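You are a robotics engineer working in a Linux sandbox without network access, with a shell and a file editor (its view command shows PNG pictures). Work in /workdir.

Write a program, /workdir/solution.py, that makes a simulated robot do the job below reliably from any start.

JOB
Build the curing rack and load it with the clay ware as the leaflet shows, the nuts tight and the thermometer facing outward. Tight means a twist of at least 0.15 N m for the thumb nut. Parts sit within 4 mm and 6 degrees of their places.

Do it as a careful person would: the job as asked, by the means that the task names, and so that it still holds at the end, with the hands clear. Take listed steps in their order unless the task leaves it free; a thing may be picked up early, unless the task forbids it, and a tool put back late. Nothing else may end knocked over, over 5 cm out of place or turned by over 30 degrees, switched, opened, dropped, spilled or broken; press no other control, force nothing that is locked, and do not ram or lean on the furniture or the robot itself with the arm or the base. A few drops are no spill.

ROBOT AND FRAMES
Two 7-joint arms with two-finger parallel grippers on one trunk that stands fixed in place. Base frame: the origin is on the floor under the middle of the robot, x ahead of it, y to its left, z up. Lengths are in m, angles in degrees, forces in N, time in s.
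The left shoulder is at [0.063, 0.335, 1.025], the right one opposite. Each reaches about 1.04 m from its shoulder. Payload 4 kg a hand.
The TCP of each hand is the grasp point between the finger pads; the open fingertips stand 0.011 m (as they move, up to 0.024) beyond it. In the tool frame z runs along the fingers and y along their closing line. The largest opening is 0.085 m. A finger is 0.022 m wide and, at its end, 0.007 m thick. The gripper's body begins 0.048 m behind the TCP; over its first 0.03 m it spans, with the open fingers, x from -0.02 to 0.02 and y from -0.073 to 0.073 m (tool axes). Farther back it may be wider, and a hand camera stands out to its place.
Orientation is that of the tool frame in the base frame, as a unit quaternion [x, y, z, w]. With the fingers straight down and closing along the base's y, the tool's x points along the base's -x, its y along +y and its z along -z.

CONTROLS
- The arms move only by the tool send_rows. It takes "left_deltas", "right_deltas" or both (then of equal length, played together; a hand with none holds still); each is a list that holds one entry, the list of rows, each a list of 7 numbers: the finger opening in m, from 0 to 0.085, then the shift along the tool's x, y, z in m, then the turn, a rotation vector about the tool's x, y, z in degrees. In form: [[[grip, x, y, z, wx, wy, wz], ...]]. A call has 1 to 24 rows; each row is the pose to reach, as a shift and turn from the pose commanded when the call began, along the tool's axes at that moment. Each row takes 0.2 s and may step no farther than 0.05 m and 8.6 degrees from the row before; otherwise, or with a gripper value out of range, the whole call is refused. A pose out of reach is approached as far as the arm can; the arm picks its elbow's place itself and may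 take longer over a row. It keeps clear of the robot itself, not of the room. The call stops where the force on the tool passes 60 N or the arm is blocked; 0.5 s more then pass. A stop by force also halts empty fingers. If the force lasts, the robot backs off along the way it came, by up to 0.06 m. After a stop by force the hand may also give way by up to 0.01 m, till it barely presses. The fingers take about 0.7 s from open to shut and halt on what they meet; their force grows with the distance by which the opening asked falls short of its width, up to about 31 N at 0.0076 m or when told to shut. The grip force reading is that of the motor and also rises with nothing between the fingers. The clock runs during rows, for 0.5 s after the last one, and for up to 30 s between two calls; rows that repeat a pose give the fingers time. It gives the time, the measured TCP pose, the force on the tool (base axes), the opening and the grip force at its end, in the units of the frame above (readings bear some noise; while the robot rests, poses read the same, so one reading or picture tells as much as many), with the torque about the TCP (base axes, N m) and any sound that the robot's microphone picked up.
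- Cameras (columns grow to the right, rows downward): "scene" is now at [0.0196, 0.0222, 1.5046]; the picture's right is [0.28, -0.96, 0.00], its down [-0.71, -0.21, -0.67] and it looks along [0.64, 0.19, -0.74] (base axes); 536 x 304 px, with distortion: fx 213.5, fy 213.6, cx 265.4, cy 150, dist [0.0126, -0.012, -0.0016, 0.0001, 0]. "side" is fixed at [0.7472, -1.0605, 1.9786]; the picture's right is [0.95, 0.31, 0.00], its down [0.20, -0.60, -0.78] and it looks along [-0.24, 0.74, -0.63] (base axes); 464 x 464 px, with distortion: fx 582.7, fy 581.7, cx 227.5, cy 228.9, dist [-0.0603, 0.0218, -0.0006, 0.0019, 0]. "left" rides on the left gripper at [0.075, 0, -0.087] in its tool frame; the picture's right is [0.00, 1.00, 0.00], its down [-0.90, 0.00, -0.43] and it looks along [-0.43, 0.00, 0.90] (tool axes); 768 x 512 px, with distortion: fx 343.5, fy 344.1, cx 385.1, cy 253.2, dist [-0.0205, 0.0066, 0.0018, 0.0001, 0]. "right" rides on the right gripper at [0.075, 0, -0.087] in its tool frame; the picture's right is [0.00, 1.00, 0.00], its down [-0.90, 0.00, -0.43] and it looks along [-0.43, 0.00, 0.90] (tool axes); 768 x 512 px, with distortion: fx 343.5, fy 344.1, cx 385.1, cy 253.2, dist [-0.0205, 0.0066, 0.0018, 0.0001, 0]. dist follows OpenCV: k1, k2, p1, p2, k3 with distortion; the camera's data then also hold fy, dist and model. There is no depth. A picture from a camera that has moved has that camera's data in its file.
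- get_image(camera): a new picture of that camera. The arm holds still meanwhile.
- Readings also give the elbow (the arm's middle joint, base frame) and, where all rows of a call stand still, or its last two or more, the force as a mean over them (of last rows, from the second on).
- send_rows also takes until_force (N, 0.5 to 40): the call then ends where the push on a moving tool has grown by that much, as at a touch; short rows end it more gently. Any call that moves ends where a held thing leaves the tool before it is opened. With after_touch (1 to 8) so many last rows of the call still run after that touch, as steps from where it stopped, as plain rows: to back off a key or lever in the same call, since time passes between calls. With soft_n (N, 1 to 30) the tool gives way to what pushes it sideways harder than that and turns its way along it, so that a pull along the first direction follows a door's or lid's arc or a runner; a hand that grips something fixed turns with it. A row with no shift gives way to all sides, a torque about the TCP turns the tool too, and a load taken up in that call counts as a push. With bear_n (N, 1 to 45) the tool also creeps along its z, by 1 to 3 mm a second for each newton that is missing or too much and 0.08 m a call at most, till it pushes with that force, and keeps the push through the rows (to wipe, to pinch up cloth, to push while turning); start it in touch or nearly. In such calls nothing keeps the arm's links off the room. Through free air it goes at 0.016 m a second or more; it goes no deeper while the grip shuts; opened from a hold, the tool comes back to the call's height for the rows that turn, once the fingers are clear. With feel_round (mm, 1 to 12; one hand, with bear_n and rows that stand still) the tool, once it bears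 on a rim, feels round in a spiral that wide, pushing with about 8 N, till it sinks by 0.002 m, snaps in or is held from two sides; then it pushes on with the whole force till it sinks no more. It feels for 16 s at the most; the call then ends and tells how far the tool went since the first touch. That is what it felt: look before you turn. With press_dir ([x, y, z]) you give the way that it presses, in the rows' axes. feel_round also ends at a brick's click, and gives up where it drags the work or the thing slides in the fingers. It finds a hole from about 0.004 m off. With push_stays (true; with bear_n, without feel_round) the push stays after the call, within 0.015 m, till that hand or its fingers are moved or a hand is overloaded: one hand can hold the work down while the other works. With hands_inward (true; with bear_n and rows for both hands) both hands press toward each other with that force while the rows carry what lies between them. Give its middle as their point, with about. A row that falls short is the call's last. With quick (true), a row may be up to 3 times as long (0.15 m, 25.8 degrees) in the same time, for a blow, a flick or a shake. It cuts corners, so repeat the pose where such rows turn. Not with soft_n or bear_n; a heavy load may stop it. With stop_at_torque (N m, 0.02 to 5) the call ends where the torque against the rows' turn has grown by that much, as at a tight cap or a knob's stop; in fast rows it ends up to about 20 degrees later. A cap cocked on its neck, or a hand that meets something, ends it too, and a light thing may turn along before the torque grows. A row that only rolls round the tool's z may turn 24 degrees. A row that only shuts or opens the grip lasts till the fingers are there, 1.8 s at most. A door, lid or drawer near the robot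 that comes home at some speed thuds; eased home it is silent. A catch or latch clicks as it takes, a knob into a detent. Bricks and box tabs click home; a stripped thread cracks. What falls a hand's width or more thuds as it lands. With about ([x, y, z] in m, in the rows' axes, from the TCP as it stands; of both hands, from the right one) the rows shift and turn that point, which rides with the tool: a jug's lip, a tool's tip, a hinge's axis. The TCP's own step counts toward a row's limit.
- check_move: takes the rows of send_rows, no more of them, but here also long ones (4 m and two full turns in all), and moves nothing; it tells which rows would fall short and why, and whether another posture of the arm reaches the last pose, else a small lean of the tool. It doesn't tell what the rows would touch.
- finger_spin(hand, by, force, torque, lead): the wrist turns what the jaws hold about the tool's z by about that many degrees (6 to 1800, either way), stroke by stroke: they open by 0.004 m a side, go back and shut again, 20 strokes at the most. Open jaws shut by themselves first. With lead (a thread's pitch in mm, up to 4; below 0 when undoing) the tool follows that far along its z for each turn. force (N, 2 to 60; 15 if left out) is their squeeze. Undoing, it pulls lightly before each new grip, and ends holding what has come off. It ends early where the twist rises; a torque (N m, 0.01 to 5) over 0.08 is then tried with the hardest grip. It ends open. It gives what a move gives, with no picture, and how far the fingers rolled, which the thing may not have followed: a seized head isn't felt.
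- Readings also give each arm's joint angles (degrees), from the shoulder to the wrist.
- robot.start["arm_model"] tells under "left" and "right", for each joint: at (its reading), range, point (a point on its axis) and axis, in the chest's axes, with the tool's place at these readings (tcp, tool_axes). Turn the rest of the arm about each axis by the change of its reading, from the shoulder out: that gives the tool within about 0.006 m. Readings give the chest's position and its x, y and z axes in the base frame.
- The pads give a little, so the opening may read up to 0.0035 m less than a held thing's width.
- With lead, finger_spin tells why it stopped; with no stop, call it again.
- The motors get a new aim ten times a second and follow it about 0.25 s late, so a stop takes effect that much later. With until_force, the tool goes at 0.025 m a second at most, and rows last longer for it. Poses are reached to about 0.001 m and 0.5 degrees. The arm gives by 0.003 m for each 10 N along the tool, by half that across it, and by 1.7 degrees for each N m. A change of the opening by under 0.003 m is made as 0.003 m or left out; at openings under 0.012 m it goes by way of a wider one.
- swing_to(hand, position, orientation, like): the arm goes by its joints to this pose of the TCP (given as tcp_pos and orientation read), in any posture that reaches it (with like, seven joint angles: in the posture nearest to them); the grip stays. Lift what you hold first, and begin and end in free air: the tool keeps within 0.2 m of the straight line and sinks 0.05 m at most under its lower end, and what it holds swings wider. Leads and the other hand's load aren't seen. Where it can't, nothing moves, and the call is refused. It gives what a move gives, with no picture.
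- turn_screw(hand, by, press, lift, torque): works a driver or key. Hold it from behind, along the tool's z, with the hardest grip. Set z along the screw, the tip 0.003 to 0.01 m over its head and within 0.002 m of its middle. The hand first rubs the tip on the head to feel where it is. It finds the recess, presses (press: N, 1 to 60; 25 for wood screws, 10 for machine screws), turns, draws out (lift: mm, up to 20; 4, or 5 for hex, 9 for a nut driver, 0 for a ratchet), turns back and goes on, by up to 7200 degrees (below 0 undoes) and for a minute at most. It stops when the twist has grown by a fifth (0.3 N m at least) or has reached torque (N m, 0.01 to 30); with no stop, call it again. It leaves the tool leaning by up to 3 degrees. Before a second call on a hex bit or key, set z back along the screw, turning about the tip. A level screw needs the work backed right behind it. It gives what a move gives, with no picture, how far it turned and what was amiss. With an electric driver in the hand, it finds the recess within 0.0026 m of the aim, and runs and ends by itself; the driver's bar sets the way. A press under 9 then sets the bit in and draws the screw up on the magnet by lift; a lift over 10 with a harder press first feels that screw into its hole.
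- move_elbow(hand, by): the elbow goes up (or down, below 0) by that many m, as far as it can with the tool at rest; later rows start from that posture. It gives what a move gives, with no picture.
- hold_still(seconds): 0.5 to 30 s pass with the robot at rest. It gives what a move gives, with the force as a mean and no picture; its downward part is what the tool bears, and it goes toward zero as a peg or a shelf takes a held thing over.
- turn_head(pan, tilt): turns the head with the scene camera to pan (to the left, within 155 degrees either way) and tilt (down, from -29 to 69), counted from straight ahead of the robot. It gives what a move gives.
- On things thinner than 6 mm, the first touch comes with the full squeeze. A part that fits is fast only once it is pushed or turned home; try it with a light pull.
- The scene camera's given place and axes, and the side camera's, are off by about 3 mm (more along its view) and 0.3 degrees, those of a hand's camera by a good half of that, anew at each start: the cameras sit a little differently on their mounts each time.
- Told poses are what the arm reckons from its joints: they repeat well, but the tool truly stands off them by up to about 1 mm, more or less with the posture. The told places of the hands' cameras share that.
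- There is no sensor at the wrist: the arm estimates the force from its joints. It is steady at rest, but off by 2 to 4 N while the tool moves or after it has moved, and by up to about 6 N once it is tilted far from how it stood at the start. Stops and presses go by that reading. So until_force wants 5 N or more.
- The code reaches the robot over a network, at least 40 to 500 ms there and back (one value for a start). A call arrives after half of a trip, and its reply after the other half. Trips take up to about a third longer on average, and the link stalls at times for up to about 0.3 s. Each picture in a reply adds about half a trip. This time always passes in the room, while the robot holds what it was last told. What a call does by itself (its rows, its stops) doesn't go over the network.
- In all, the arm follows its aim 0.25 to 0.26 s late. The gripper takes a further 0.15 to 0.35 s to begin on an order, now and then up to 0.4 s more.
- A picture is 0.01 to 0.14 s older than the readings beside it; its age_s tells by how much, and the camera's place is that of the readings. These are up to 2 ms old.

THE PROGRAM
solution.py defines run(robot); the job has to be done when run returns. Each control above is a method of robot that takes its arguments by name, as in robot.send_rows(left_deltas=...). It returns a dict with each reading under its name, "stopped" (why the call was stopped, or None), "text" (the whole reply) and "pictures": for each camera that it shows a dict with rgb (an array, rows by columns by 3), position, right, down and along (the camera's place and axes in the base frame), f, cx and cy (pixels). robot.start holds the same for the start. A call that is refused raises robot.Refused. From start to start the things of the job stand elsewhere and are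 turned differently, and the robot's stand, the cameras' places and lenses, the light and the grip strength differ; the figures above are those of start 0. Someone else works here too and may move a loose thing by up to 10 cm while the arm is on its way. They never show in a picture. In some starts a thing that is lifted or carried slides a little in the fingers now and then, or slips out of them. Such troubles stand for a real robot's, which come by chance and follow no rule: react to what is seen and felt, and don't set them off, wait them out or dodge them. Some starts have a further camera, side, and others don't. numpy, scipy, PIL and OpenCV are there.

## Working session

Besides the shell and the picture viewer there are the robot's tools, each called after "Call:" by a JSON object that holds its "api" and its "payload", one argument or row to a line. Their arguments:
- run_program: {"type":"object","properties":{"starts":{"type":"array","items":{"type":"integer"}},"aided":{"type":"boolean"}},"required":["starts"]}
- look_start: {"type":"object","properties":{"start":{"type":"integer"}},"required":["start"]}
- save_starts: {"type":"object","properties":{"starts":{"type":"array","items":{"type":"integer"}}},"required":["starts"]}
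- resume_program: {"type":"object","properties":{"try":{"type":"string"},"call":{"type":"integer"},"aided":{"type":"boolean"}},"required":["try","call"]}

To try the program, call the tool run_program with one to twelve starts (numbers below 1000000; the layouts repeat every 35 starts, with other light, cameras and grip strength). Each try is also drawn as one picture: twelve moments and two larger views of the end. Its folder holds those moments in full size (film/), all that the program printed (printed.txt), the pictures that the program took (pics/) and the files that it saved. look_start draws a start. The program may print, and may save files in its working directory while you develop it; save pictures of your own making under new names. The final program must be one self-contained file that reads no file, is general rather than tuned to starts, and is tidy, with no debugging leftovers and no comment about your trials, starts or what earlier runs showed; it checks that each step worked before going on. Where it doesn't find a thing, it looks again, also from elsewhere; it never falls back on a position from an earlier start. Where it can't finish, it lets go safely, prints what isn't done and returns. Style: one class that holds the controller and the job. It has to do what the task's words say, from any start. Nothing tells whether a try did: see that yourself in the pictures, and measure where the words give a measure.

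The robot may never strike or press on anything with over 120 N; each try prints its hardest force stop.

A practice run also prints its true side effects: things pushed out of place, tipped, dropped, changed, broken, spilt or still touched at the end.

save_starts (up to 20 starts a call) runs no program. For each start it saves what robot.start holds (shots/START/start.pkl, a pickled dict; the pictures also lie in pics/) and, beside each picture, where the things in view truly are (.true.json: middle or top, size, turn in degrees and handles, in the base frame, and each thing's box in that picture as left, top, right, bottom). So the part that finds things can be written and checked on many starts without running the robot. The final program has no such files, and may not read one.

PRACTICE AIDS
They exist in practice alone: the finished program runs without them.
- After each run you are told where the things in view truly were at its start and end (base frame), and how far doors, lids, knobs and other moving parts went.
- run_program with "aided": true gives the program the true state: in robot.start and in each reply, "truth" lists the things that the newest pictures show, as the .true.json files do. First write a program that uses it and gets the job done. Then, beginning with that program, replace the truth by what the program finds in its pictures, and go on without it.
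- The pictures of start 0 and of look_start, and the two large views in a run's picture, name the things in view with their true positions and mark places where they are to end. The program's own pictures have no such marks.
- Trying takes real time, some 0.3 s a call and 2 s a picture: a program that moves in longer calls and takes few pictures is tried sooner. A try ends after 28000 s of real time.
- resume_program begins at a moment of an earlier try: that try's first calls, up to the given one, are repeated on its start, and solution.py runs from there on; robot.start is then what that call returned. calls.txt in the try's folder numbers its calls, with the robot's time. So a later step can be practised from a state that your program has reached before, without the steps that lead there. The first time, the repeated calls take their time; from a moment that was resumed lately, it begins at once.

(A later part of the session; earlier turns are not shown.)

Call:
{"api": "run_program", "payload": {
  "starts": [0,2,3,14,20,50],
  "aided": true
}}

```text
start 0: the program ran to its end; ended at 887 s after 499 calls; force stops 2, the hardest at 76 N; side effects: none; picture: runs/028_start0/film.png
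truly, at the start (base frame, m): blue oven pan middle [0.466, 0.192, 0.929], turned -140.0 degrees; upper deck middle [0.584, 0.494, 0.941], turned 2.0 degrees; square post middle [0.464, 0.615, 0.979], turned -88.0 degrees; square post middle [0.534, 0.617, 0.979], turned -88.0 degrees; square post middle [0.604, 0.62, 0.979], turned -88.0 degrees; square post middle [0.674, 0.622, 0.979], turned -88.0 degrees; little clay pot middle [0.484, -0.084, 0.955], turned -152.0 degrees; clay beaker middle [0.467, -0.22, 0.951], turned 115.0 degrees; little clay pot middle [0.603, -0.128, 0.955], turned -91.0 degrees; clay beaker middle [0.601, -0.222, 0.951], turned -91.0 degrees; little clay pot middle [0.706, -0.13, 0.955], turned -91.0 degrees; clay beaker middle [0.705, -0.224, 0.951], turned -91.0 degrees; oven thermometer middle [0.731, -0.29, 0.958], turned -91.0 degrees; thumb nut middle [0.486, -0.292, 0.932], turned -91.0 degrees; thumb nut middle [0.544, -0.293, 0.932], turned -91.0 degrees; thumb nut middle [0.602, -0.293, 0.932], turned -91.0 degrees
truly, at the end (base frame, m): blue oven pan middle [0.466, 0.193, 0.929], turned -141.0 degrees; upper deck middle [0.472, 0.194, 1.036], turned 40.0 degrees; square post middle [0.609, 0.229, 0.973], turned -141.0 degrees; square post middle [0.53, 0.327, 0.973], turned -51.0 degrees; square post middle [0.404, 0.061, 0.973], turned -141.0 degrees; square post middle [0.324, 0.158, 0.973], turned -51.0 degrees; little clay pot middle [0.531, 0.247, 0.949], turned -113.0 degrees; clay beaker middle [0.467, -0.22, 0.951], turned 115.0 degrees; little clay pot middle [0.466, 0.193, 0.949], turned -66.0 degrees; clay beaker middle [0.601, -0.222, 0.951], turned -91.0 degrees; little clay pot middle [0.401, 0.14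, 0.949], turned -97.0 degrees; clay beaker middle [0.705, -0.224, 0.951], turned -91.0 degrees; oven thermometer middle [0.731, -0.29, 0.958], turned -91.0 degrees; thumb nut middle [0.532, 0.328, 1.025], turned 126.0 degrees; thumb nut middle [0.314, 0.124, 0.929], turned -96.0 degrees; thumb nut middle [0.602, -0.293, 0.932], turned -91.0 degrees
trying again: the nut is not in the fingers as it should be
trying again: no hand can bring the nut to its seat
trying again: the left arm doesn't reach its goal
trying again: the left arm was stopped on its way: stopped in row 3 (left hand): the force on the tool passed its limit at 76 N (the readings are from after the stop); the commanded pose is now the measured one
trying again: the left arm was stopped on its way: stopped in row 3 (left hand): the force on the tool passed its limit at 63 N (the readings are from after the stop); the commanded pose is now the measured one
not done: a nut can't be fitted; still to be fitted: nut, nut, nut, beaker, beaker, beaker, thermometer
end 886.8 pics 114 cpu 59

start 2: the program ran to its end; ended at 602 s after 281 calls; force stops 0; side effects: none; picture: runs/028_start2/film.png
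truly, at the start (base frame, m): blue oven pan middle [0.514, 0.23, 0.929], turned 92.0 degrees; upper deck middle [0.599, 0.5, 0.941], turned 2.0 degrees; square post middle [0.479, 0.621, 0.979], turned -88.0 degrees; square post middle [0.549, 0.623, 0.979], turned -88.0 degrees; square post middle [0.619, 0.626, 0.979], turned -88.0 degrees; square post middle [0.688, 0.629, 0.979], turned -88.0 degrees; little clay pot middle [0.493, -0.046, 0.951], turned 95.0 degrees; clay beaker middle [0.492, -0.208, 0.951], turned -88.0 degrees; little clay pot middle [0.592, -0.11, 0.955], turned -88.0 degrees; clay beaker middle [0.628, -0.213, 0.951], turned 6.0 degrees; little clay pot middle [0.723, -0.105, 0.955], turned 20.0 degrees; clay beaker middle [0.7, -0.2, 0.951], turned -88.0 degrees; oven thermometer middle [0.729, -0.265, 0.958], turned -88.0 degrees; thumb nut middle [0.485, -0.279, 0.932], turned -88.0 degrees; thumb nut middle [0.543, -0.277, 0.932], turned -88.0 degrees; thumb nut middle [0.601, -0.275, 0.932], turned -88.0 degrees
truly, at the end (base frame, m): blue oven pan middle [0.514, 0.23, 0.929], turned 92.0 degrees; upper deck middle [0.514, 0.23, 1.03], turned -88.0 degrees; square post middle [0.581, 0.1, 0.973], turned -88.0 degrees; square post middle [0.572, 0.364, 0.973], turned -88.0 degrees; square post middle [0.455, 0.096, 0.973], turned -88.0 degrees; square post middle [0.446, 0.36, 0.973], turned -88.0 degrees; little clay pot middle [0.511, 0.314, 0.949], turned 141.0 degrees; clay beaker middle [0.492, -0.208, 0.951], turned -88.0 degrees; little clay pot middle [0.514, 0.23, 0.949], turned -101.0 degrees; clay beaker middle [0.628, -0.213, 0.951], turned 6.0 degrees; little clay pot middle [0.516, 0.147, 0.949], turned 40.0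 degrees; clay beaker middle [0.7, -0.2, 0.951], turned -88.0 degrees; oven thermometer middle [0.729, -0.265, 0.958], turned -88.0 degrees; thumb nut middle [0.247, -0.003, 0.922], turned -55.0 degrees; thumb nut middle [0.543, -0.277, 0.932], turned -88.0 degrees; thumb nut middle [0.601, -0.275, 0.932], turned -88.0 degrees
trying again: the nut is not in the fingers as it should be
trying again: no hand can bring the nut to its seat
trying again: no hand can bring the nut to its seat
trying again: no hand can bring the nut to its seat
trying again: no hand can bring the nut to its seat
trying again: no hand can bring the nut to its seat
trying again: no hand can bring the nut to its seat
trying again: no hand can bring the nut to its seat
trying again: no hand can bring the nut to its seat
trying again: no hand can bring the nut to its seat
not done: a nut can't be fitted; still to be fitted: nut, nut, nut, nut, beaker, beaker, beaker, thermometer
end 601.6 pics 89 cpu 45

start 3: the program ran to its end; ended at 2328 s after 1139 calls; force stops 0; side effects: none; picture: runs/028_start3/film.png
truly, at the start (base frame, m): blue oven pan middle [0.47, 0.042, 0.929], turned -91.0 degrees; upper deck middle [0.595, 0.342, 0.941], turned 0.0 degrees; square post middle [0.48, 0.467, 0.979], turned -90.0 degrees; square post middle [0.55, 0.467, 0.979], turned -90.0 degrees; square post middle [0.62, 0.467, 0.979], turned -90.0 degrees; square post middle [0.69, 0.467, 0.979], turned -90.0 degrees; little clay pot middle [0.462, -0.215, 0.955], turned -164.0 degrees; clay beaker middle [0.495, -0.342, 0.951], turned -90.0 degrees; little clay pot middle [0.599, -0.248, 0.955], turned -90.0 degrees; clay beaker middle [0.582, -0.347, 0.951], turned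 9.0 degrees; little clay pot middle [0.703, -0.248, 0.955], turned -90.0 degrees; clay beaker middle [0.728, -0.336, 0.951], turned 167.0 degrees; oven thermometer middle [0.73, -0.408, 0.958], turned -90.0 degrees; thumb nut middle [0.485, -0.413, 0.932], turned -90.0 degrees; thumb nut middle [0.543, -0.413, 0.932], turned -90.0 degrees; thumb nut middle [0.601, -0.413, 0.932], turned -90.0 degrees
truly, at the end (base frame, m): blue oven pan middle [0.469, 0.043, 0.929], turned -91.0 degrees; upper deck middle [0.469, 0.041, 1.03], turned -91.0 degrees; square post middle [0.53, -0.091, 0.973], turned -93.0 degrees; square post middle [0.404, -0.088, 0.973], turned 178.0 degrees; square post middle [0.535, 0.173, 0.973], turned -93.0 degrees; square post middle [0.409, 0.175, 0.973], turned -93.0 degrees; little clay pot middle [0.471, 0.126, 0.949], turned -135.0 degrees; clay beaker middle [0.47, 0.125, 1.043], turned -46.0 degrees; little clay pot middle [0.469, 0.043, 0.949], turned -45.0 degrees; clay beaker middle [0.468, 0.041, 1.043], turned 53.0 degrees; little clay pot middle [0.467, -0.04, 0.949], turned -15.0 degrees; clay beaker middle [0.467, -0.043, 1.043], turned -119.0 degrees; oven thermometer middle [0.412, 0.084, 1.05], turned -92.0 degrees; thumb nut middle [0.535, 0.173, 1.024], turned 134.0 degrees; thumb nut middle [0.409, 0.175, 1.024], turned -2.0 degrees; thumb nut middle [0.53, -0.091, 1.024], turned 48.0 degrees
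end 2328.1 pics 213 cpu 66

start 14: the program ran to its end; ended at 1976 s after 985 calls; force stops 0; side effects: none; picture: runs/028_start14/film.png
truly, at the start (base frame, m): blue oven pan middle [0.536, 0.012, 0.929], turned -96.0 degrees; upper deck middle [0.615, 0.302, 0.941], turned 2.0 degrees; square post middle [0.495, 0.422, 0.979], turned -88.0 degrees; square post middle [0.565, 0.425, 0.979], turned -88.0 degrees; square post middle [0.635, 0.428, 0.979], turned -88.0 degrees; square post middle [0.705, 0.431, 0.979], turned -88.0 degrees; little clay pot middle [0.487, -0.319, 0.955], turned -87.0 degrees; clay beaker middle [0.491, -0.413, 0.951], turned -87.0 degrees; little clay pot middle [0.59, -0.248, 0.951], turned 17.0 degrees; clay beaker middle [0.612, -0.357, 0.951], turned 172.0 degrees; little clay pot middle [0.694, -0.31, 0.955], turned -87.0 degrees; clay beaker middle [0.699, -0.404, 0.951], turned -87.0 degrees; oven thermometer middle [0.729, -0.468, 0.958], turned -87.0 degrees; thumb nut middle [0.484, -0.484, 0.932], turned -87.0 degrees; thumb nut middle [0.542, -0.482, 0.932], turned -87.0 degrees; thumb nut middle [0.6, -0.479, 0.932], turned -87.0 degrees
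truly, at the end (base frame, m): blue oven pan middle [0.535, 0.013, 0.929], turned -97.0 degrees; upper deck middle [0.536, 0.013, 1.03], turned -96.0 degrees; square post middle [0.583, -0.125, 0.973], turned -97.0 degrees; square post middle [0.458, -0.11, 0.973], turned -98.0 degrees; square post middle [0.613, 0.137, 0.973], turned -98.0 degrees; square post middle [0.488, 0.151, 0.973], turned -97.0 degrees; little clay pot middle [0.545, 0.097, 0.949], turned -19.0 degrees; clay beaker middle [0.546, 0.097, 1.046], turned -37.0 degrees; little clay pot middle [0.534, 0.013, 0.949], turned 41.0 degrees; clay beaker middle [0.536, 0.012, 1.043], turned -149.0 degrees; little clay pot middle [0.525, -0.07, 0.949], turned 11.0 degrees; clay beaker middle [0.526, -0.071, 1.043], turned -49.0 degrees; oven thermometer middle [0.483, 0.061, 1.05], turned -96.0 degrees; thumb nut middle [0.613, 0.137, 1.024], turned 111.0 degrees; thumb nut middle [0.488, 0.151, 1.026], turned 18.0 degrees; thumb nut middle [0.583, -0.125, 1.024], turned 15.0 degrees
trying again: the nut is not in the fingers as it should be
end 1975.8 pics 200 cpu 71

start 20: the program ran to its end; ended at 2103 s after 1078 calls; force stops 0; side effects: none; picture: runs/028_start20/film.png
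truly, at the start (base frame, m): blue oven pan middle [0.549, 0.005, 0.929], turned -61.0 degrees; upper deck middle [0.656, 0.303, 0.941], turned -2.0 degrees; square post middle [0.545, 0.432, 0.979], turned -92.0 degrees; square post middle [0.615, 0.429, 0.979], turned -92.0 degrees; square post middle [0.685, 0.427, 0.979], turned -92.0 degrees; square post middle [0.755, 0.425, 0.979], turned -92.0 degrees; little clay pot middle [0.535, -0.311, 0.955], turned -90.0 degrees; clay beaker middle [0.534, -0.405, 0.951], turned -90.0 degrees; little clay pot middle [0.639, -0.312, 0.955], turned -90.0 degrees; clay beaker middle [0.638, -0.406, 0.951], turned -90.0 degrees; little clay pot middle [0.743, -0.313, 0.955], turned -90.0 degrees; clay beaker middle [0.742, -0.407, 0.951], turned -90.0 degrees; oven thermometer middle [0.769, -0.473, 0.958], turned -90.0 degrees; thumb nut middle [0.524, -0.476, 0.932], turned -90.0 degrees; thumb nut middle [0.582, -0.477, 0.932], turned -90.0 degrees; thumb nut middle [0.64, -0.477, 0.932], turned -90.0 degrees
truly, at the end (base frame, m): blue oven pan middle [0.548, 0.006, 0.929], turned -61.0 degrees; upper deck middle [0.547, 0.004, 1.03], turned -61.0 degrees; square post middle [0.666, -0.08, 0.973], turned -153.0 degrees; square post middle [0.556, -0.14, 0.973], turned -154.0 degrees; square post middle [0.54, 0.152, 0.973], turned -154.0 degrees; square post middle [0.429, 0.092, 0.973], turned -154.0 degrees; little clay pot middle [0.508, 0.081, 0.949], turned -32.0 degrees; clay beaker middle [0.507, 0.077, 1.043], turned -31.0 degrees; little clay pot middle [0.547, 0.006, 0.949], turned 13.0 degrees; clay beaker middle [0.548, 0.004, 1.043], turned -62.0 degrees; little clay pot middle [0.588, -0.067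, 0.949], turned -16.0 degrees; clay beaker middle [0.588, -0.069, 1.043], turned -31.0 degrees; oven thermometer middle [0.476, 0.013, 1.05], turned -61.0 degrees; thumb nut middle [0.54, 0.152, 1.024], turned 95.0 degrees; thumb nut middle [0.666, -0.08, 1.024], turned 17.0 degrees; thumb nut middle [0.429, 0.092, 1.024], turned 78.0 degrees
end 2103.1 pics 191 cpu 61

start 50: the program ran to its end; ended at 2160 s after 1125 calls; force stops 0; side effects: none; picture: runs/028_start50/film.png
truly, at the start (base frame, m): blue oven pan middle [0.526, 0.008, 0.929], turned -79.0 degrees; upper deck middle [0.61, 0.288, 0.941], turned 0.0 degrees; square post middle [0.495, 0.413, 0.979], turned -90.0 degrees; square post middle [0.565, 0.413, 0.979], turned -90.0 degrees; square post middle [0.635, 0.413, 0.979], turned -90.0 degrees; square post middle [0.705, 0.413, 0.979], turned -90.0 degrees; little clay pot middle [0.499, -0.255, 0.951], turned 40.0 degrees; clay beaker middle [0.477, -0.367, 0.951], turned 138.0 degrees; little clay pot middle [0.6, -0.321, 0.955], turned -89.0 degrees; clay beaker middle [0.601, -0.415, 0.951], turned -89.0 degrees; little clay pot middle [0.704, -0.32, 0.955], turned -89.0 degrees; clay beaker middle [0.705, -0.414, 0.951], turned -89.0 degrees; oven thermometer middle [0.733, -0.479, 0.958], turned -89.0 degrees; thumb nut middle [0.488, -0.487, 0.932], turned -89.0 degrees; thumb nut middle [0.546, -0.486, 0.932], turned -89.0 degrees; thumb nut middle [0.604, -0.486, 0.932], turned -89.0 degrees
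truly, at the end (base frame, m): blue oven pan middle [0.526, 0.009, 0.929], turned -79.0 degrees; upper deck middle [0.526, 0.007, 1.03], turned -79.0 degrees; square post middle [0.613, -0.109, 0.973], turned -171.0 degrees; square post middle [0.489, -0.133, 0.973], turned -171.0 degrees; square post middle [0.563, 0.15, 0.973], turned -81.0 degrees; square post middle [0.439, 0.126, 0.973], turned -82.0 degrees; little clay pot middle [0.511, 0.09, 0.949], turned 63.0 degrees; clay beaker middle [0.51, 0.089, 1.043], turned 179.0 degrees; little clay pot middle [0.525, 0.008, 0.949], turned -63.0 degrees; clay beaker middle [0.526, 0.006, 1.043], turned -33.0 degrees; little clay pot middle [0.542, -0.073, 0.949], turned -3.0 degrees; clay beaker middle [0.541, -0.077, 1.043], turned -34.0 degrees; oven thermometer middle [0.461, 0.037, 1.05], turned -79.0 degrees; thumb nut middle [0.563, 0.15, 1.024], turned 75.0 degrees; thumb nut middle [0.613, -0.109, 1.024], turned 22.0 degrees; thumb nut middle [0.439, 0.126, 1.024], turned 85.0 degrees
end 2160.1 pics 199 cpu 61
```

```bash
cd /workdir; grep -n "deck" runs/028_start0/log.txt | head -30 | cut -c1-230; echo; awk '/pick deck/{f=1} f' runs/028_start0/log.txt | grep -v "twist\|bear_n" | cut -c1-200 | sed -n 1,100p
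```

```text
1:   44.2 c22   survey leaflet(0.7610,0.1748,1.0461 y0.0 t0.0) pan(0.4674,0.1920,0.9289 y39.6 t0.0) deck(0.5844,0.4944,0.9408 y2.1 t0.0) thermometer(0.7302,-0.2905,0.9578 y-91.3 t0.0)
144:  400.1 c250   pick deck(0.5844,0.4944,0.9408 y2.1 t0.0) left
145:  408.4 c254    examine v70x1 deck(0.5841,0.4935,0.9409 y2.0 t0.0) err[0.1,-0.5,-0.1 y0.0 T0] q2.25 s0.59
150:  421.6 c263   measure_load v73 SLID deck(0.4680,0.1905,1.0597 y39.5 t3.1) err[1.0,-0.5,-0.3 y0.5 T3] q1.35/1.96 in[ 40.5 -66.1  15. ]
151:  423.2 c265   measure_load v74 SLID deck(0.4671,0.1926,1.0468 y39.6 t0.3) err[1.1,-0.4,-0.2 y-0.4 T0] q1.40/2.02 in[ 40.5 -66.1  15. ]
152:  424.7 c267   measure_load v75 SLID deck(0.4671,0.1926,1.0468 y39.6 t0.3) err[1.1,-0.4,-0.2 y-0.4 T0] q1.37/2.02 in[ 40.5 -66.1  15. ]
153:  426.2 c269   measure_load v76 SLID deck(0.4668,0.1916,1.0475 y39.7 t0.4) err[0.8,-0.4,-0.5 y-0.3 T0] q1.39/2.01 in[ 40.5 -66.1  15. ]
154:  427.7 c271   measure_load v77 SLID deck(0.4669,0.1916,1.0474 y39.7 t0.4) err[0.9,-0.4,0.4 y-0.3 T0] q1.42/2.01 in[ 40.5 -66.1  15.1]
156:  435.9 c276   examine v78x1 deck(0.4674,0.1917,1.0294 y39.6 t0.0) err[1.4,-0.3,-0.6 y-0.4 T0] q2.04 s0.59
157:  435.9 c276  fill SEATED deck cpu 40
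177:  499.7 c310   measure_seat v85 deck(0.4674,0.1930,1.0308 y39.6 t0.0) err[1.4,1.0,0.8 y-0.4 T0] q1.60
178:  501.5 c312   measure_seat v86 deck(0.4676,0.1928,1.0307 y39.8 t0.0) err[1.6,0.8,0.7 y-0.2 T0] q1.57
179:  503.0 c314   measure_seat v87 deck(0.4677,0.1929,1.0308 y39.7 t0.0) err[1.7,0.9,0.8 y-0.3 T0] q1.58

  400.1 c250   pick deck(0.5844,0.4944,0.9408 y2.1 t0.0) left
  408.4 c254    examine v70x1 deck(0.5841,0.4935,0.9409 y2.0 t0.0) err[0.1,-0.5,-0.1 y0.0 T0] q2.25 s0.59
  413.1 c256    order until_fo=8.0 ->None  z0.9527 F[-2.2, 0.8, 2.0] w0.043
  414.2 c258    order until_fo=8.0 ->None  z0.9517 F[-1.9, 1.3, 1.0] w0.043
  417.5 c261     order until_fo=14.0 ->None  z0.9764 F[-0.3, 3.3, -7.1] w0.0329
  417.5 c261    lift v72 e[ 0.3 -0.1  0.1] w0.0329 F30.4 tilt0 left
  421.6 c263   measure_load v73 SLID deck(0.4680,0.1905,1.0597 y39.5 t3.1) err[1.0,-0.5,-0.3 y0.5 T3] q1.35/1.96 in[ 40.5 -66.1  15. ]
  423.2 c265   measure_load v74 SLID deck(0.4671,0.1926,1.0468 y39.6 t0.3) err[1.1,-0.4,-0.2 y-0.4 T0] q1.40/2.02 in[ 40.5 -66.1  15. ]
  424.7 c267   measure_load v75 SLID deck(0.4671,0.1926,1.0468 y39.6 t0.3) err[1.1,-0.4,-0.2 y-0.4 T0] q1.37/2.02 in[ 40.5 -66.1  15. ]
  426.2 c269   measure_load v76 SLID deck(0.4668,0.1916,1.0475 y39.7 t0.4) err[0.8,-0.4,-0.5 y-0.3 T0] q1.39/2.01 in[ 40.5 -66.1  15. ]
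  427.7 c271   measure_load v77 SLID deck(0.4669,0.1916,1.0474 y39.7 t0.4) err[0.9,-0.4,0.4 y-0.3 T0] q1.42/2.01 in[ 40.5 -66.1  15.1]
  432.6 c273   order until_fo=6.0 -> the force on the tool changed by as much as was a  z1.0412 F[1.0, 2.0, -3.3] w0.0329
  435.9 c276   examine v78x1 deck(0.4674,0.1917,1.0294 y39.6 t0.0) err[1.4,-0.3,-0.6 y-0.4 T0] q2.04 s0.59
  435.9 c276  fill SEATED deck cpu 40
  435.9 c276   pick nut(0.4857,-0.2920,0.9325 y0.0 t0.0) right
  451.5 c283    examine v79x1 nut(0.4856,-0.2928,0.9324 y0.0 t0.0) err[-0.4,-0.8,0.4 T0] q2.00 s1.00
  455.1 c285    order until_fo=8.0 ->None  z0.9519 F[-0.3, 0.4, 0.6] w0.0374
  455.1 c286    examine v80x2 nut(0.4856,-0.2928,0.9322 y0.0 t0.0) err[-0.4,-0.8,0.2 T0] q1.98 s1.00
  456.5 c287    order until_fo=8.0 ->None  z0.9521 F[-0.5, 0.2, -0.3] w0.0374
  456.5 c288    examine v81x2 nut(0.4857,-0.2927,0.9322 y0.0 t0.0) err[-0.3,-0.7,0.2 T0] q1.96 s1.00
  459.6 c290     order until_fo=14.0 ->None  z0.9687 F[0.7, 0.1, -1.0] w0.0252
  459.6 c290    lift v81 e[-0.2  0.4  0. ] w0.0252 F30.8 tilt0 right
  459.6 c290   set_down
  464.9 c292    measure_load v82 nut(0.3310,-0.0806,0.9417 y89.8 t0.1) err[-0.0,-0.6,-0.3 T0] q2.03/2.03 in[-0.1  0.  19.5]
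  468.9 c294    order until_fo=6.0 -> the force on the tool changed by as much as was a  z0.9419 F[-0.3, -0.9, 1.5] w0.0252
  472.0 c296  fill OPEN nut cpu 42
  472.0 c296   pick nut(0.3305,-0.0795,0.9224 y90.2 t0.1) left
  486.2 c302    examine v83x1 nut(0.3315,-0.0797,0.9226 y90.2 t0.0) err[0.5,-0.7,0.6 T0] q2.00 s1.00
  489.8 c304    order until_fo=8.0 ->None  z0.9417 F[0.2, 1.5, 0.0] w0.0385
  489.8 c305    examine v84x2 nut(0.3315,-0.0802,0.9232 y90.2 t0.0) err[0.5,-1.2,1.2 T0] q2.00 s1.00
  492.9 c307     order until_fo=14.0 ->None  z0.9589 F[-0.3, 2.9, -2.2] w0.0259
  492.9 c307    lift v84 e[ 0.2  0.4 -0.6] w0.0259 F30.7 tilt0 left
  499.7 c310   measure_load v85 nut(0.5297,0.3237,1.0550 y-120.3 t0.1) err[0.7,-0.3,1.0 T0] q2.16/2.17 in[ 0.1  0.  19.1]
  499.7 c310   measure_seat v85 deck(0.4674,0.1930,1.0308 y39.6 t0.0) err[1.4,1.0,0.8 y-0.4 T0] q1.60
  501.5 c312   measure_seat v86 deck(0.4676,0.1928,1.0307 y39.8 t0.0) err[1.6,0.8,0.7 y-0.2 T0] q1.57
  503.0 c314   measure_seat v87 deck(0.4677,0.1929,1.0308 y39.7 t0.0) err[1.7,0.9,0.8 y-0.3 T0] q1.58
  505.5 c315   order until_fo=6.0 -> the force on the tool changed by as much as was a  z1.0502 F[0.1, 0.1, 0.5] w0.0259
  518.4 c321    order until_fo=8.0 ->None  z1.0486 F[-0.6, 1.8, -0.7] w0.0381
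  518.4 c321   centre_on v88 nut(0.5288,0.3248,1.0302 y39.7 t0.0) err[0.8,-0.2,0.2 T0] sunk0.0 q2.24
  531.6 c327    order until_fo=8.0 ->None  z1.0484 F[-0.7, 1.0, 0.0] w0.0381
  531.6 c327   centre_on v89 nut(0.5289,0.3248,1.0299 y39.7 t0.0) err[0.9,-0.2,0.9 T0] sunk0.2 q2.23
  544.9 c333    order until_fo=8.0 ->None  z1.0479 F[0.0, 3.8, 1.5] w0.0381
  544.9 c333   centre_on v90 nut(0.5288,0.3246,1.0292 y39.7 t0.0) err[0.8,-0.4,0.2 T0] sunk0.9 q2.21
  558.2 c339    order until_fo=8.0 ->None  z1.0472 F[-0.3, -0.7, 0.0] w0.0381
  558.2 c339   centre_on v91 nut(0.5286,0.3249,1.0288 y39.7 t0.0) err[0.6,-0.1,0.8 T0] sunk1.3 q2.21
  577.3 c349    order until_fo=8.0 ->None  z1.0475 F[-1.3, 2.4, -0.5] w0.0381
  577.3 c349   centre_on v92 nut(0.5290,0.3253,1.0279 y39.7 t0.0) err[1.0,0.3,0.9 T0] sunk2.3 q2.25
  588.7 c355    order until_fo=8.0 ->None  z1.0466 F[-0.6, 0.7, -1.0] w0.0381
  588.7 c355   centre_on v93 nut(0.5289,0.3248,1.0271 y39.7 t0.0) err[0.9,-0.2,0.1 T0] sunk3.1 q2.20
  615.8 c368   centre_on v94 nut(0.5292,0.3249,1.0259 y39.7 t0.0) err[1.2,-0.1,0.9 T0] sunk4.3 q2.21
  645.6 c382    order until_fo=8.0 ->None  z1.0438 F[-0.6, 2.2, -0.8] w0.0374
  645.6 c382   centre_on v95 nut(0.5286,0.3250,1.0249 y39.7 t0.0) err[0.6,-0.0,0.9 T0] sunk5.3 q2.20
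  655.6 c388    order until_fo=8.0 ->None  z1.0437 F[-0.5, 0.9, -1.4] w0.0385
  655.6 c388   centre_on v96 nut(0.5288,0.3251,1.0248 y39.7 t0.0) err[0.8,0.1,0.8 T0] sunk5.4 q2.21
  674.6 c398    order until_fo=8.0 ->None  z1.0441 F[0.3, 1.3, -0.6] w0.0385
  674.6 c398   centre_on v97 nut(0.5287,0.3250,1.0249 y39.7 t0.0) err[0.7,-0.0,0.9 T0] sunk5.2 q2.17
  702.7 c412    order until_fo=8.0 ->None  z1.0435 F[0.1, 0.5, 1.0] w0.0385
  702.7 c412   centre_on v98 nut(0.5289,0.3249,1.0247 y39.7 t0.0) err[0.9,-0.1,0.7 T0] sunk5.4 q2.18
  721.6 c422    order until_fo=8.0 ->None  z1.0437 F[-1.3, 1.6, 0.0] w0.0385
  721.6 c422   centre_on v99 nut(0.5285,0.3250,1.0249 y39.7 t0.0) err[0.5,-0.0,0.9 T0] sunk5.2 q2.18
  730.5 c427   centre_on v100 nut(0.5287,0.3249,1.0245 y39.7 t0.0) err[0.7,-0.1,0.5 T0] sunk5.6 q2.18
  732.4 c428  fill SEATED nut cpu 45
  732.4 c428   pick nut(0.5433,-0.2926,0.9324 y0.0 t0.0) right
  744.2 c434    examine v101x1 nut(0.5438,-0.2933,0.9323 y0.0 t0.0) err[-0.2,-0.3,0.3 T0] q1.87 s1.00
  747.8 c436    order until_fo=8.0 ->None  z0.9514 F[-1.2, -1.0, 0.5] w0.0385
  747.8 c437    examine v102x2 nut(0.5439,-0.2933,0.9321 y0.0 t0.0) err[-0.1,-0.3,0.1 T0] q1.81 s1.00
  751.0 c439     order until_fo=14.0 ->None  z0.9684 F[-1.2, -0.5, -0.8] w0.0259
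  751.0 c439    lift v102 e[ 0.1 -0.6 -0.7] w0.0259 F31.0 tilt0 right
  751.0 c439   set_down
  755.1 c441    measure_load v103 nut(0.3300,-0.0808,0.9420 y45.2 t0.1) err[-0.0,-0.8,-0.0 T1] q1.92/1.97 in[ 0.2  0.1 18.8]
  759.1 c443    order until_fo=6.0 -> the force on the tool changed by as much as was a  z0.9413 F[0.0, -1.0, 1.7] w0.0259
  762.2 c445  fill OPEN nut cpu 46
  762.2 c445   pick nut(0.3298,-0.0794,0.9225 y45.1 t0.2) left
  776.5 c451    examine v104x1 nut(0.3306,-0.0798,0.9226 y45.1 t0.0) err[0.6,-0.8,0.6 T0] q1.99 s1.00
  780.0 c453    order until_fo=8.0 ->None  z0.9418 F[-0.5, 0.7, -0.7] w0.0385
  780.0 c454    examine v105x2 nut(0.3307,-0.0802,0.9229 y45.1 t0.0) err[0.7,-1.2,0.9 T0] q2.00 s1.00
  783.1 c456     order until_fo=14.0 ->None  z0.959 F[0.0, -0.1, -0.1] w0.0252
  783.1 c456    lift v105 e[-0.5  0.1 -0.6] w0.0252 F31.2 tilt0 left
  785.2 c457    order  -> the held thing left the tool thud z1.0739 F[-0.3, 1.1, -0.7] w0.0
  785.2 c457   !! drive RuntimeError('the nut is not in the fingers as it should be')
  785.2 c457  empty_hand
  788.5 c459  seek nut(0.3829,-0.0203,1.0549 y71.1 t0.3)
  802.5 c465   inspect nut(0.3098,0.1179,0.9324 y-0.0 t0.0)
  809.4 c467    examine v107x1 nut(0.3149,0.1236,0.9325 y0.0 t0.0) err[0.9,0.6,3.5 T136] q1.63 s1.00
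  816.8 c470    examine v108x2 nut(0.3149,0.1240,0.9235 y0.0 t0.0) err[0.9,1.0,-5.5 T136] q1.54 s1.00
  816.8 c470   inspect nut(0.3149,0.1240,0.9235 y0.0 t0.0)
  825.4 c473    examine v109x1 nut(0.3168,0.1232,0.9325 y0.0 t0.0) err[2.8,0.2,3.5 T136] q1.13 s0.67
  825.4 c473    look_at NONE nut(0.3168,0.1232,0.9325 y0.0 t0.0)
  825.4 c473  !! fill RuntimeError('no hand can bring the nut to its seat')
  825.4 c473   pick nut(0.3168,0.1232,0.9325 y0.0 t0.0) left
  842.4 c479    examine v110x1 nut(0.3147,0.1229,0.9285 y-3.3 t28.6) err[0.7,-0.1,-0.5 T137] q2.27 s1.00
  842.4 c479  fill OPEN nut cpu 52
  842.4 c479   pick nut(0.3147,0.1229,0.9285 y-3.3 t28.6) left
  846.2 c481    examine v111x1 nut(0.3156,0.1237,0.9280 y-9.5 t38.8) err[1.6,0.7,-1.0 T137] q2.32 s1.00
  846.2 c481  fill OPEN nut cpu 52
  846.2 c481   pick nut(0.3156,0.1237,0.9280 y-9.5 t38.8) left
  851.4 c483    examine v112x1 nut(0.3164,0.1228,0.9287 y-17.1 t43.7) err[2.4,-0.2,-0.3 T137] q2.10 s1.00
  855.0 c485    order until_fo=8.0 ->None  z0.9524 F[-1.2, 1.7, -0.7] w0.0385
  855.0 c486    examine v113x2 nut(0.3171,0.1243,0.9268 y-18.4 t43.7) err[3.1,1.3,-2.2 T137] q1.70 s0.97
  857.0 c487  fill OPEN nut cpu 53
```

```bash
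cd /workdir; tail -22 runs/028_start0/log.txt | cut -c1-220; for s in 2 14; do echo == $s; grep -n -B8 -A16 "held thing left" runs/028_start$s/log.txt | cut -c1-200; done; grep -c . runs/028_start*/log.txt; grep -h "held thing left" runs/02[58]*/log.txt | cut -c1-150
```

```text
  842.4 c479   pick nut(0.3147,0.1229,0.9285 y-3.3 t28.6) left
  846.2 c481    examine v111x1 nut(0.3156,0.1237,0.9280 y-9.5 t38.8) err[1.6,0.7,-1.0 T137] q2.32 s1.00
  846.2 c481  fill OPEN nut cpu 52
  846.2 c481   pick nut(0.3156,0.1237,0.9280 y-9.5 t38.8) left
  851.4 c483    examine v112x1 nut(0.3164,0.1228,0.9287 y-17.1 t43.7) err[2.4,-0.2,-0.3 T137] q2.10 s1.00
  855.0 c485    order until_fo=8.0 ->None  z0.9524 F[-1.2, 1.7, -0.7] w0.0385
  855.0 c486    examine v113x2 nut(0.3171,0.1243,0.9268 y-18.4 t43.7) err[3.1,1.3,-2.2 T137] q1.70 s0.97
  857.0 c487  fill OPEN nut cpu 53
  857.0 c487   pick nut(0.3169,0.1237,0.9268 y-18.5 t43.7) left
  860.4 c489    examine v114x1 nut(0.3174,0.1245,0.9270 y-31.1 t43.7) err[3.4,1.5,-2.0 T139] q2.08 s1.00
  860.4 c489  fill OPEN nut cpu 53
  860.4 c489   pick nut(0.3174,0.1245,0.9270 y-31.1 t43.7) left
  865.1 c490    drive MISS left [0.002 0.015 0.016] j[61.0, 19.7, -22.5, 108.9, 44.2, 89.1, -40.5]
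  867.0 c491    drive MISS left [-0.009 -0.006 -0.023] j[56.0, 10.9, -22.5, 87.6, 42.5, 106.7, -14.5]
  871.0 c493    drive MISS left [0.002 0.015 0.015] j[75.8, 18.6, -3.7, 109.6, 41.5, 84.9, -36.8]
  871.0 c493   !! pick RuntimeError("the left arm doesn't reach its goal")
  871.0 c493   pick nut(0.3174,0.1245,0.9270 y-31.1 t43.7) left
  873.8 c494     order  -> the force on the tool passed its limit at 76 N (t  z1.0315 F[-6.7, -0.4, 5.5] w0.042
  873.8 c494    !! drive RuntimeError('the left arm was stopped on its way: stopped in row 3 (left hand): the force on the tool passed its limit at 76 N (the readings are from after the stop); the commanded pose is now t
  873.8 c494   pick nut(0.3174,0.1245,0.9270 y-31.1 t43.7) left
  877.0 c495     order  -> the force on the tool passed its limit at 63 N (t  z1.0311 F[-2.5, 2.6, 6.9] w0.0403
  877.0 c495    !! drive RuntimeError('the left arm was stopped on its way: stopped in row 3 (left hand): the force on the tool passed its limit at 63 N (the readings are from after the stop); the commanded pose is now t
== 2
129-  442.6 c217  fill SEATED deck cpu 34
130-  442.6 c217   pick nut(0.4856,-0.2790,0.9325 y0.0 t0.0) right
131-  458.5 c223    examine v67x1 nut(0.4855,-0.2797,0.9324 y0.0 t0.0) err[0.5,-0.7,0.4 T0] q2.08 s1.00
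132-  463.3 c225    order until_fo=8.0 ->None  z0.9517 F[-0.8, 1.6, -2.3] w0.0378
133-  463.3 c226    examine v68x2 nut(0.4855,-0.2796,0.9325 y0.0 t0.0) err[0.5,-0.6,0.5 T0] q2.11 s1.00
134-  467.5 c228     order until_fo=14.0 ->None  z0.9685 F[1.9, -0.2, -3.2] w0.0254
135-  467.5 c228    lift v68 e[ 0.  -0.7 -0.5] w0.0254 F25.7 tilt0 right
136-  467.5 c228   set_down
137:  471.7 c229     order  -> the held thing left the tool  z0.9671 F[-1.9, 0.9, -1.5] w0.0
138-  471.7 c229    !! drive RuntimeError('the nut is not in the fingers as it should be')
139-  471.7 c229  empty_hand
140-  475.9 c231  seek nut(0.3249,0.0005,0.9480 y-0.1 t0.4)
141-  492.2 c237   inspect nut(0.2478,-0.0027,0.9324 y-180.0 t180.0)
142-  501.4 c239    examine v70x1 nut(0.2471,-0.0037,0.9276 y-180.0 t178.1) err[0.1,-0.7,5.6 T0] q2.10 s1.00
143-  506.1 c241    examine v71x2 nut(0.2470,-0.0035,0.9270 y-180.0 t178.1) err[-0.0,-0.5,5.0 T0] q2.04 s1.00
144-  506.1 c241   inspect nut(0.2470,-0.0035,0.9270 y-180.0 t178.1)
145-  510.9 c243    examine v72x1 nut(0.2471,-0.0034,0.9271 y-180.0 t178.1) err[0.1,-0.4,5.1 T0] q1.93 s1.00
146-  515.5 c245    examine v73x2 nut(0.2472,-0.0034,0.9272 y-180.0 t178.1) err[0.2,-0.4,5.2 T0] q1.93 s1.00
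147-  515.5 c245  !! fill RuntimeError('no hand can bring the nut to its seat')
148-  515.5 c245   inspect nut(0.2472,-0.0034,0.9272 y-180.0 t178.1)
149-  520.4 c247    examine v74x1 nut(0.2472,-0.0035,0.9273 y-180.0 t178.1) err[0.2,-0.5,5.3 T0] q2.09 s1.00
150-  524.9 c249    examine v75x2 nut(0.2470,-0.0032,0.9269 y-180.0 t178.3) err[0.0,-0.2,4.9 T0] q2.03 s1.00
151-  524.9 c249  !! fill RuntimeError('no hand can bring the nut to its seat')
152-  524.9 c249   inspect nut(0.2470,-0.0032,0.9269 y-180.0 t178.3)
153-  529.7 c251    examine v76x1 nut(0.2470,-0.0033,0.9268 y-180.0 t178.3) err[0.0,-0.3,4.8 T0] q2.07 s1.00
== 14
242-  899.1 c446   pick nut(0.5426,-0.4780,0.9324 y0.0 t0.0) right
243-  912.0 c452    examine v101x1 nut(0.5429,-0.4802,0.9325 y0.0 t0.0) err[0.9,1.8,0.5 T0] q1.96 s1.00
244-  916.0 c454    order until_fo=8.0 ->None  z0.9516 F[-0.9, -0.4, 2.5] w0.038
245-  916.0 c455    examine v102x2 nut(0.5429,-0.4804,0.9322 y0.0 t0.0) err[0.9,1.6,0.2 T0] q1.88 s1.00
246-  917.6 c456    order until_fo=8.0 ->None  z0.9525 F[-0.4, 0.8, 0.5] w0.038
247-  917.6 c457    examine v103x2 nut(0.5428,-0.4805,0.9321 y0.0 t0.0) err[0.8,1.5,0.1 T0] q1.84 s1.00
248-  921.1 c459     order until_fo=14.0 ->None  z0.9691 F[-1.1, 0.3, -0.5] w0.0252
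249-  921.1 c459    lift v103 e[-0.4 -0.1  0.4] w0.0252 F29.9 tilt0 right
250:  926.5 c460    order  -> the held thing left the tool  z1.0873 F[-1.2, 0.5, 1.1] w0.0
251-  926.5 c460   !! drive RuntimeError('the nut is not in the fingers as it should be')
252-  926.5 c460  empty_hand
253-  930.1 c462  seek nut(0.4994,-0.0120,1.0673 y114.0 t0.1)
254-  935.0 c464   inspect nut(0.5003,-0.3334,1.0266 y-159.8 t90.0)
255-  944.1 c467    examine v105x1 NOT nut(0.5003,-0.3334,1.0266 y-159.8 t90.0) err[-99.7,145.6,94.6 T0] q0.81 s1.00
256-  944.1 c467   inspect nut(0.4805,0.0621,1.0266 y-21.8 t90.0)
257-  944.1 c467    look_at NONE nut(0.4805,0.0621,1.0266 y-21.8 t90.0)
258-  944.1 c467   inspect nut(0.6237,0.4057,0.9324 y-180.0 t180.0)
259-  955.1 c473    examine v106x1 NOT nut(0.6237,0.4057,0.9324 y-180.0 t180.0) err[10.7,268.7,-91.6 T0] q0.48 s0.80
260-  963.6 c477   inspect nut(0.4824,0.0626,1.0266 y79.5 t90.0)
261-  963.6 c477    look_at NONE nut(0.4824,0.0626,1.0266 y79.5 t90.0)
262-  963.6 c477   inspect nut(0.4793,0.0620,1.0218 y-0.0 t0.0)
263-  963.6 c477    look_at NONE nut(0.4793,0.0620,1.0218 y-0.0 t0.0)
264-  963.6 c477   inspect nut(0.4849,0.3995,0.9324 y-180.0 t180.0)
265-  973.7 c480    examine v108x1 NOT nut(0.4849,0.3995,0.9324 y-180.0 t180.0) err[-128.1,262.5,-91.6 T0] q0.46 s0.79
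266-  985.2 c486   inspect nut(0.5109,-0.0675,1.0219 y0.0 t0.0)
runs/028_start0/log.txt:283
runs/028_start14/log.txt:538
runs/028_start2/log.txt:179
runs/028_start20/log.txt:549
runs/028_start3/log.txt:587
runs/028_start50/log.txt:573
  398.5 c223     order  -> the held thing left the tool  z0.9732 F[0.3, -0.7, 1.2] w0.0377
  497.3 c229    order  -> the held thing left the tool  z1.0728 F[0.4, -1.6, -0.1] w0.0
  563.7 c256    order  -> the held thing left the tool  z1.072 F[1.0, 0.5, 1.1] w0.0191
  785.2 c457    order  -> the held thing left the tool thud z1.0739 F[-0.3, 1.1, -0.7] w0.0
  926.5 c460    order  -> the held thing left the tool  z1.0873 F[-1.2, 0.5, 1.1] w0.0
  471.7 c229     order  -> the held thing left the tool  z0.9671 F[-1.9, 0.9, -1.5] w0.0
```

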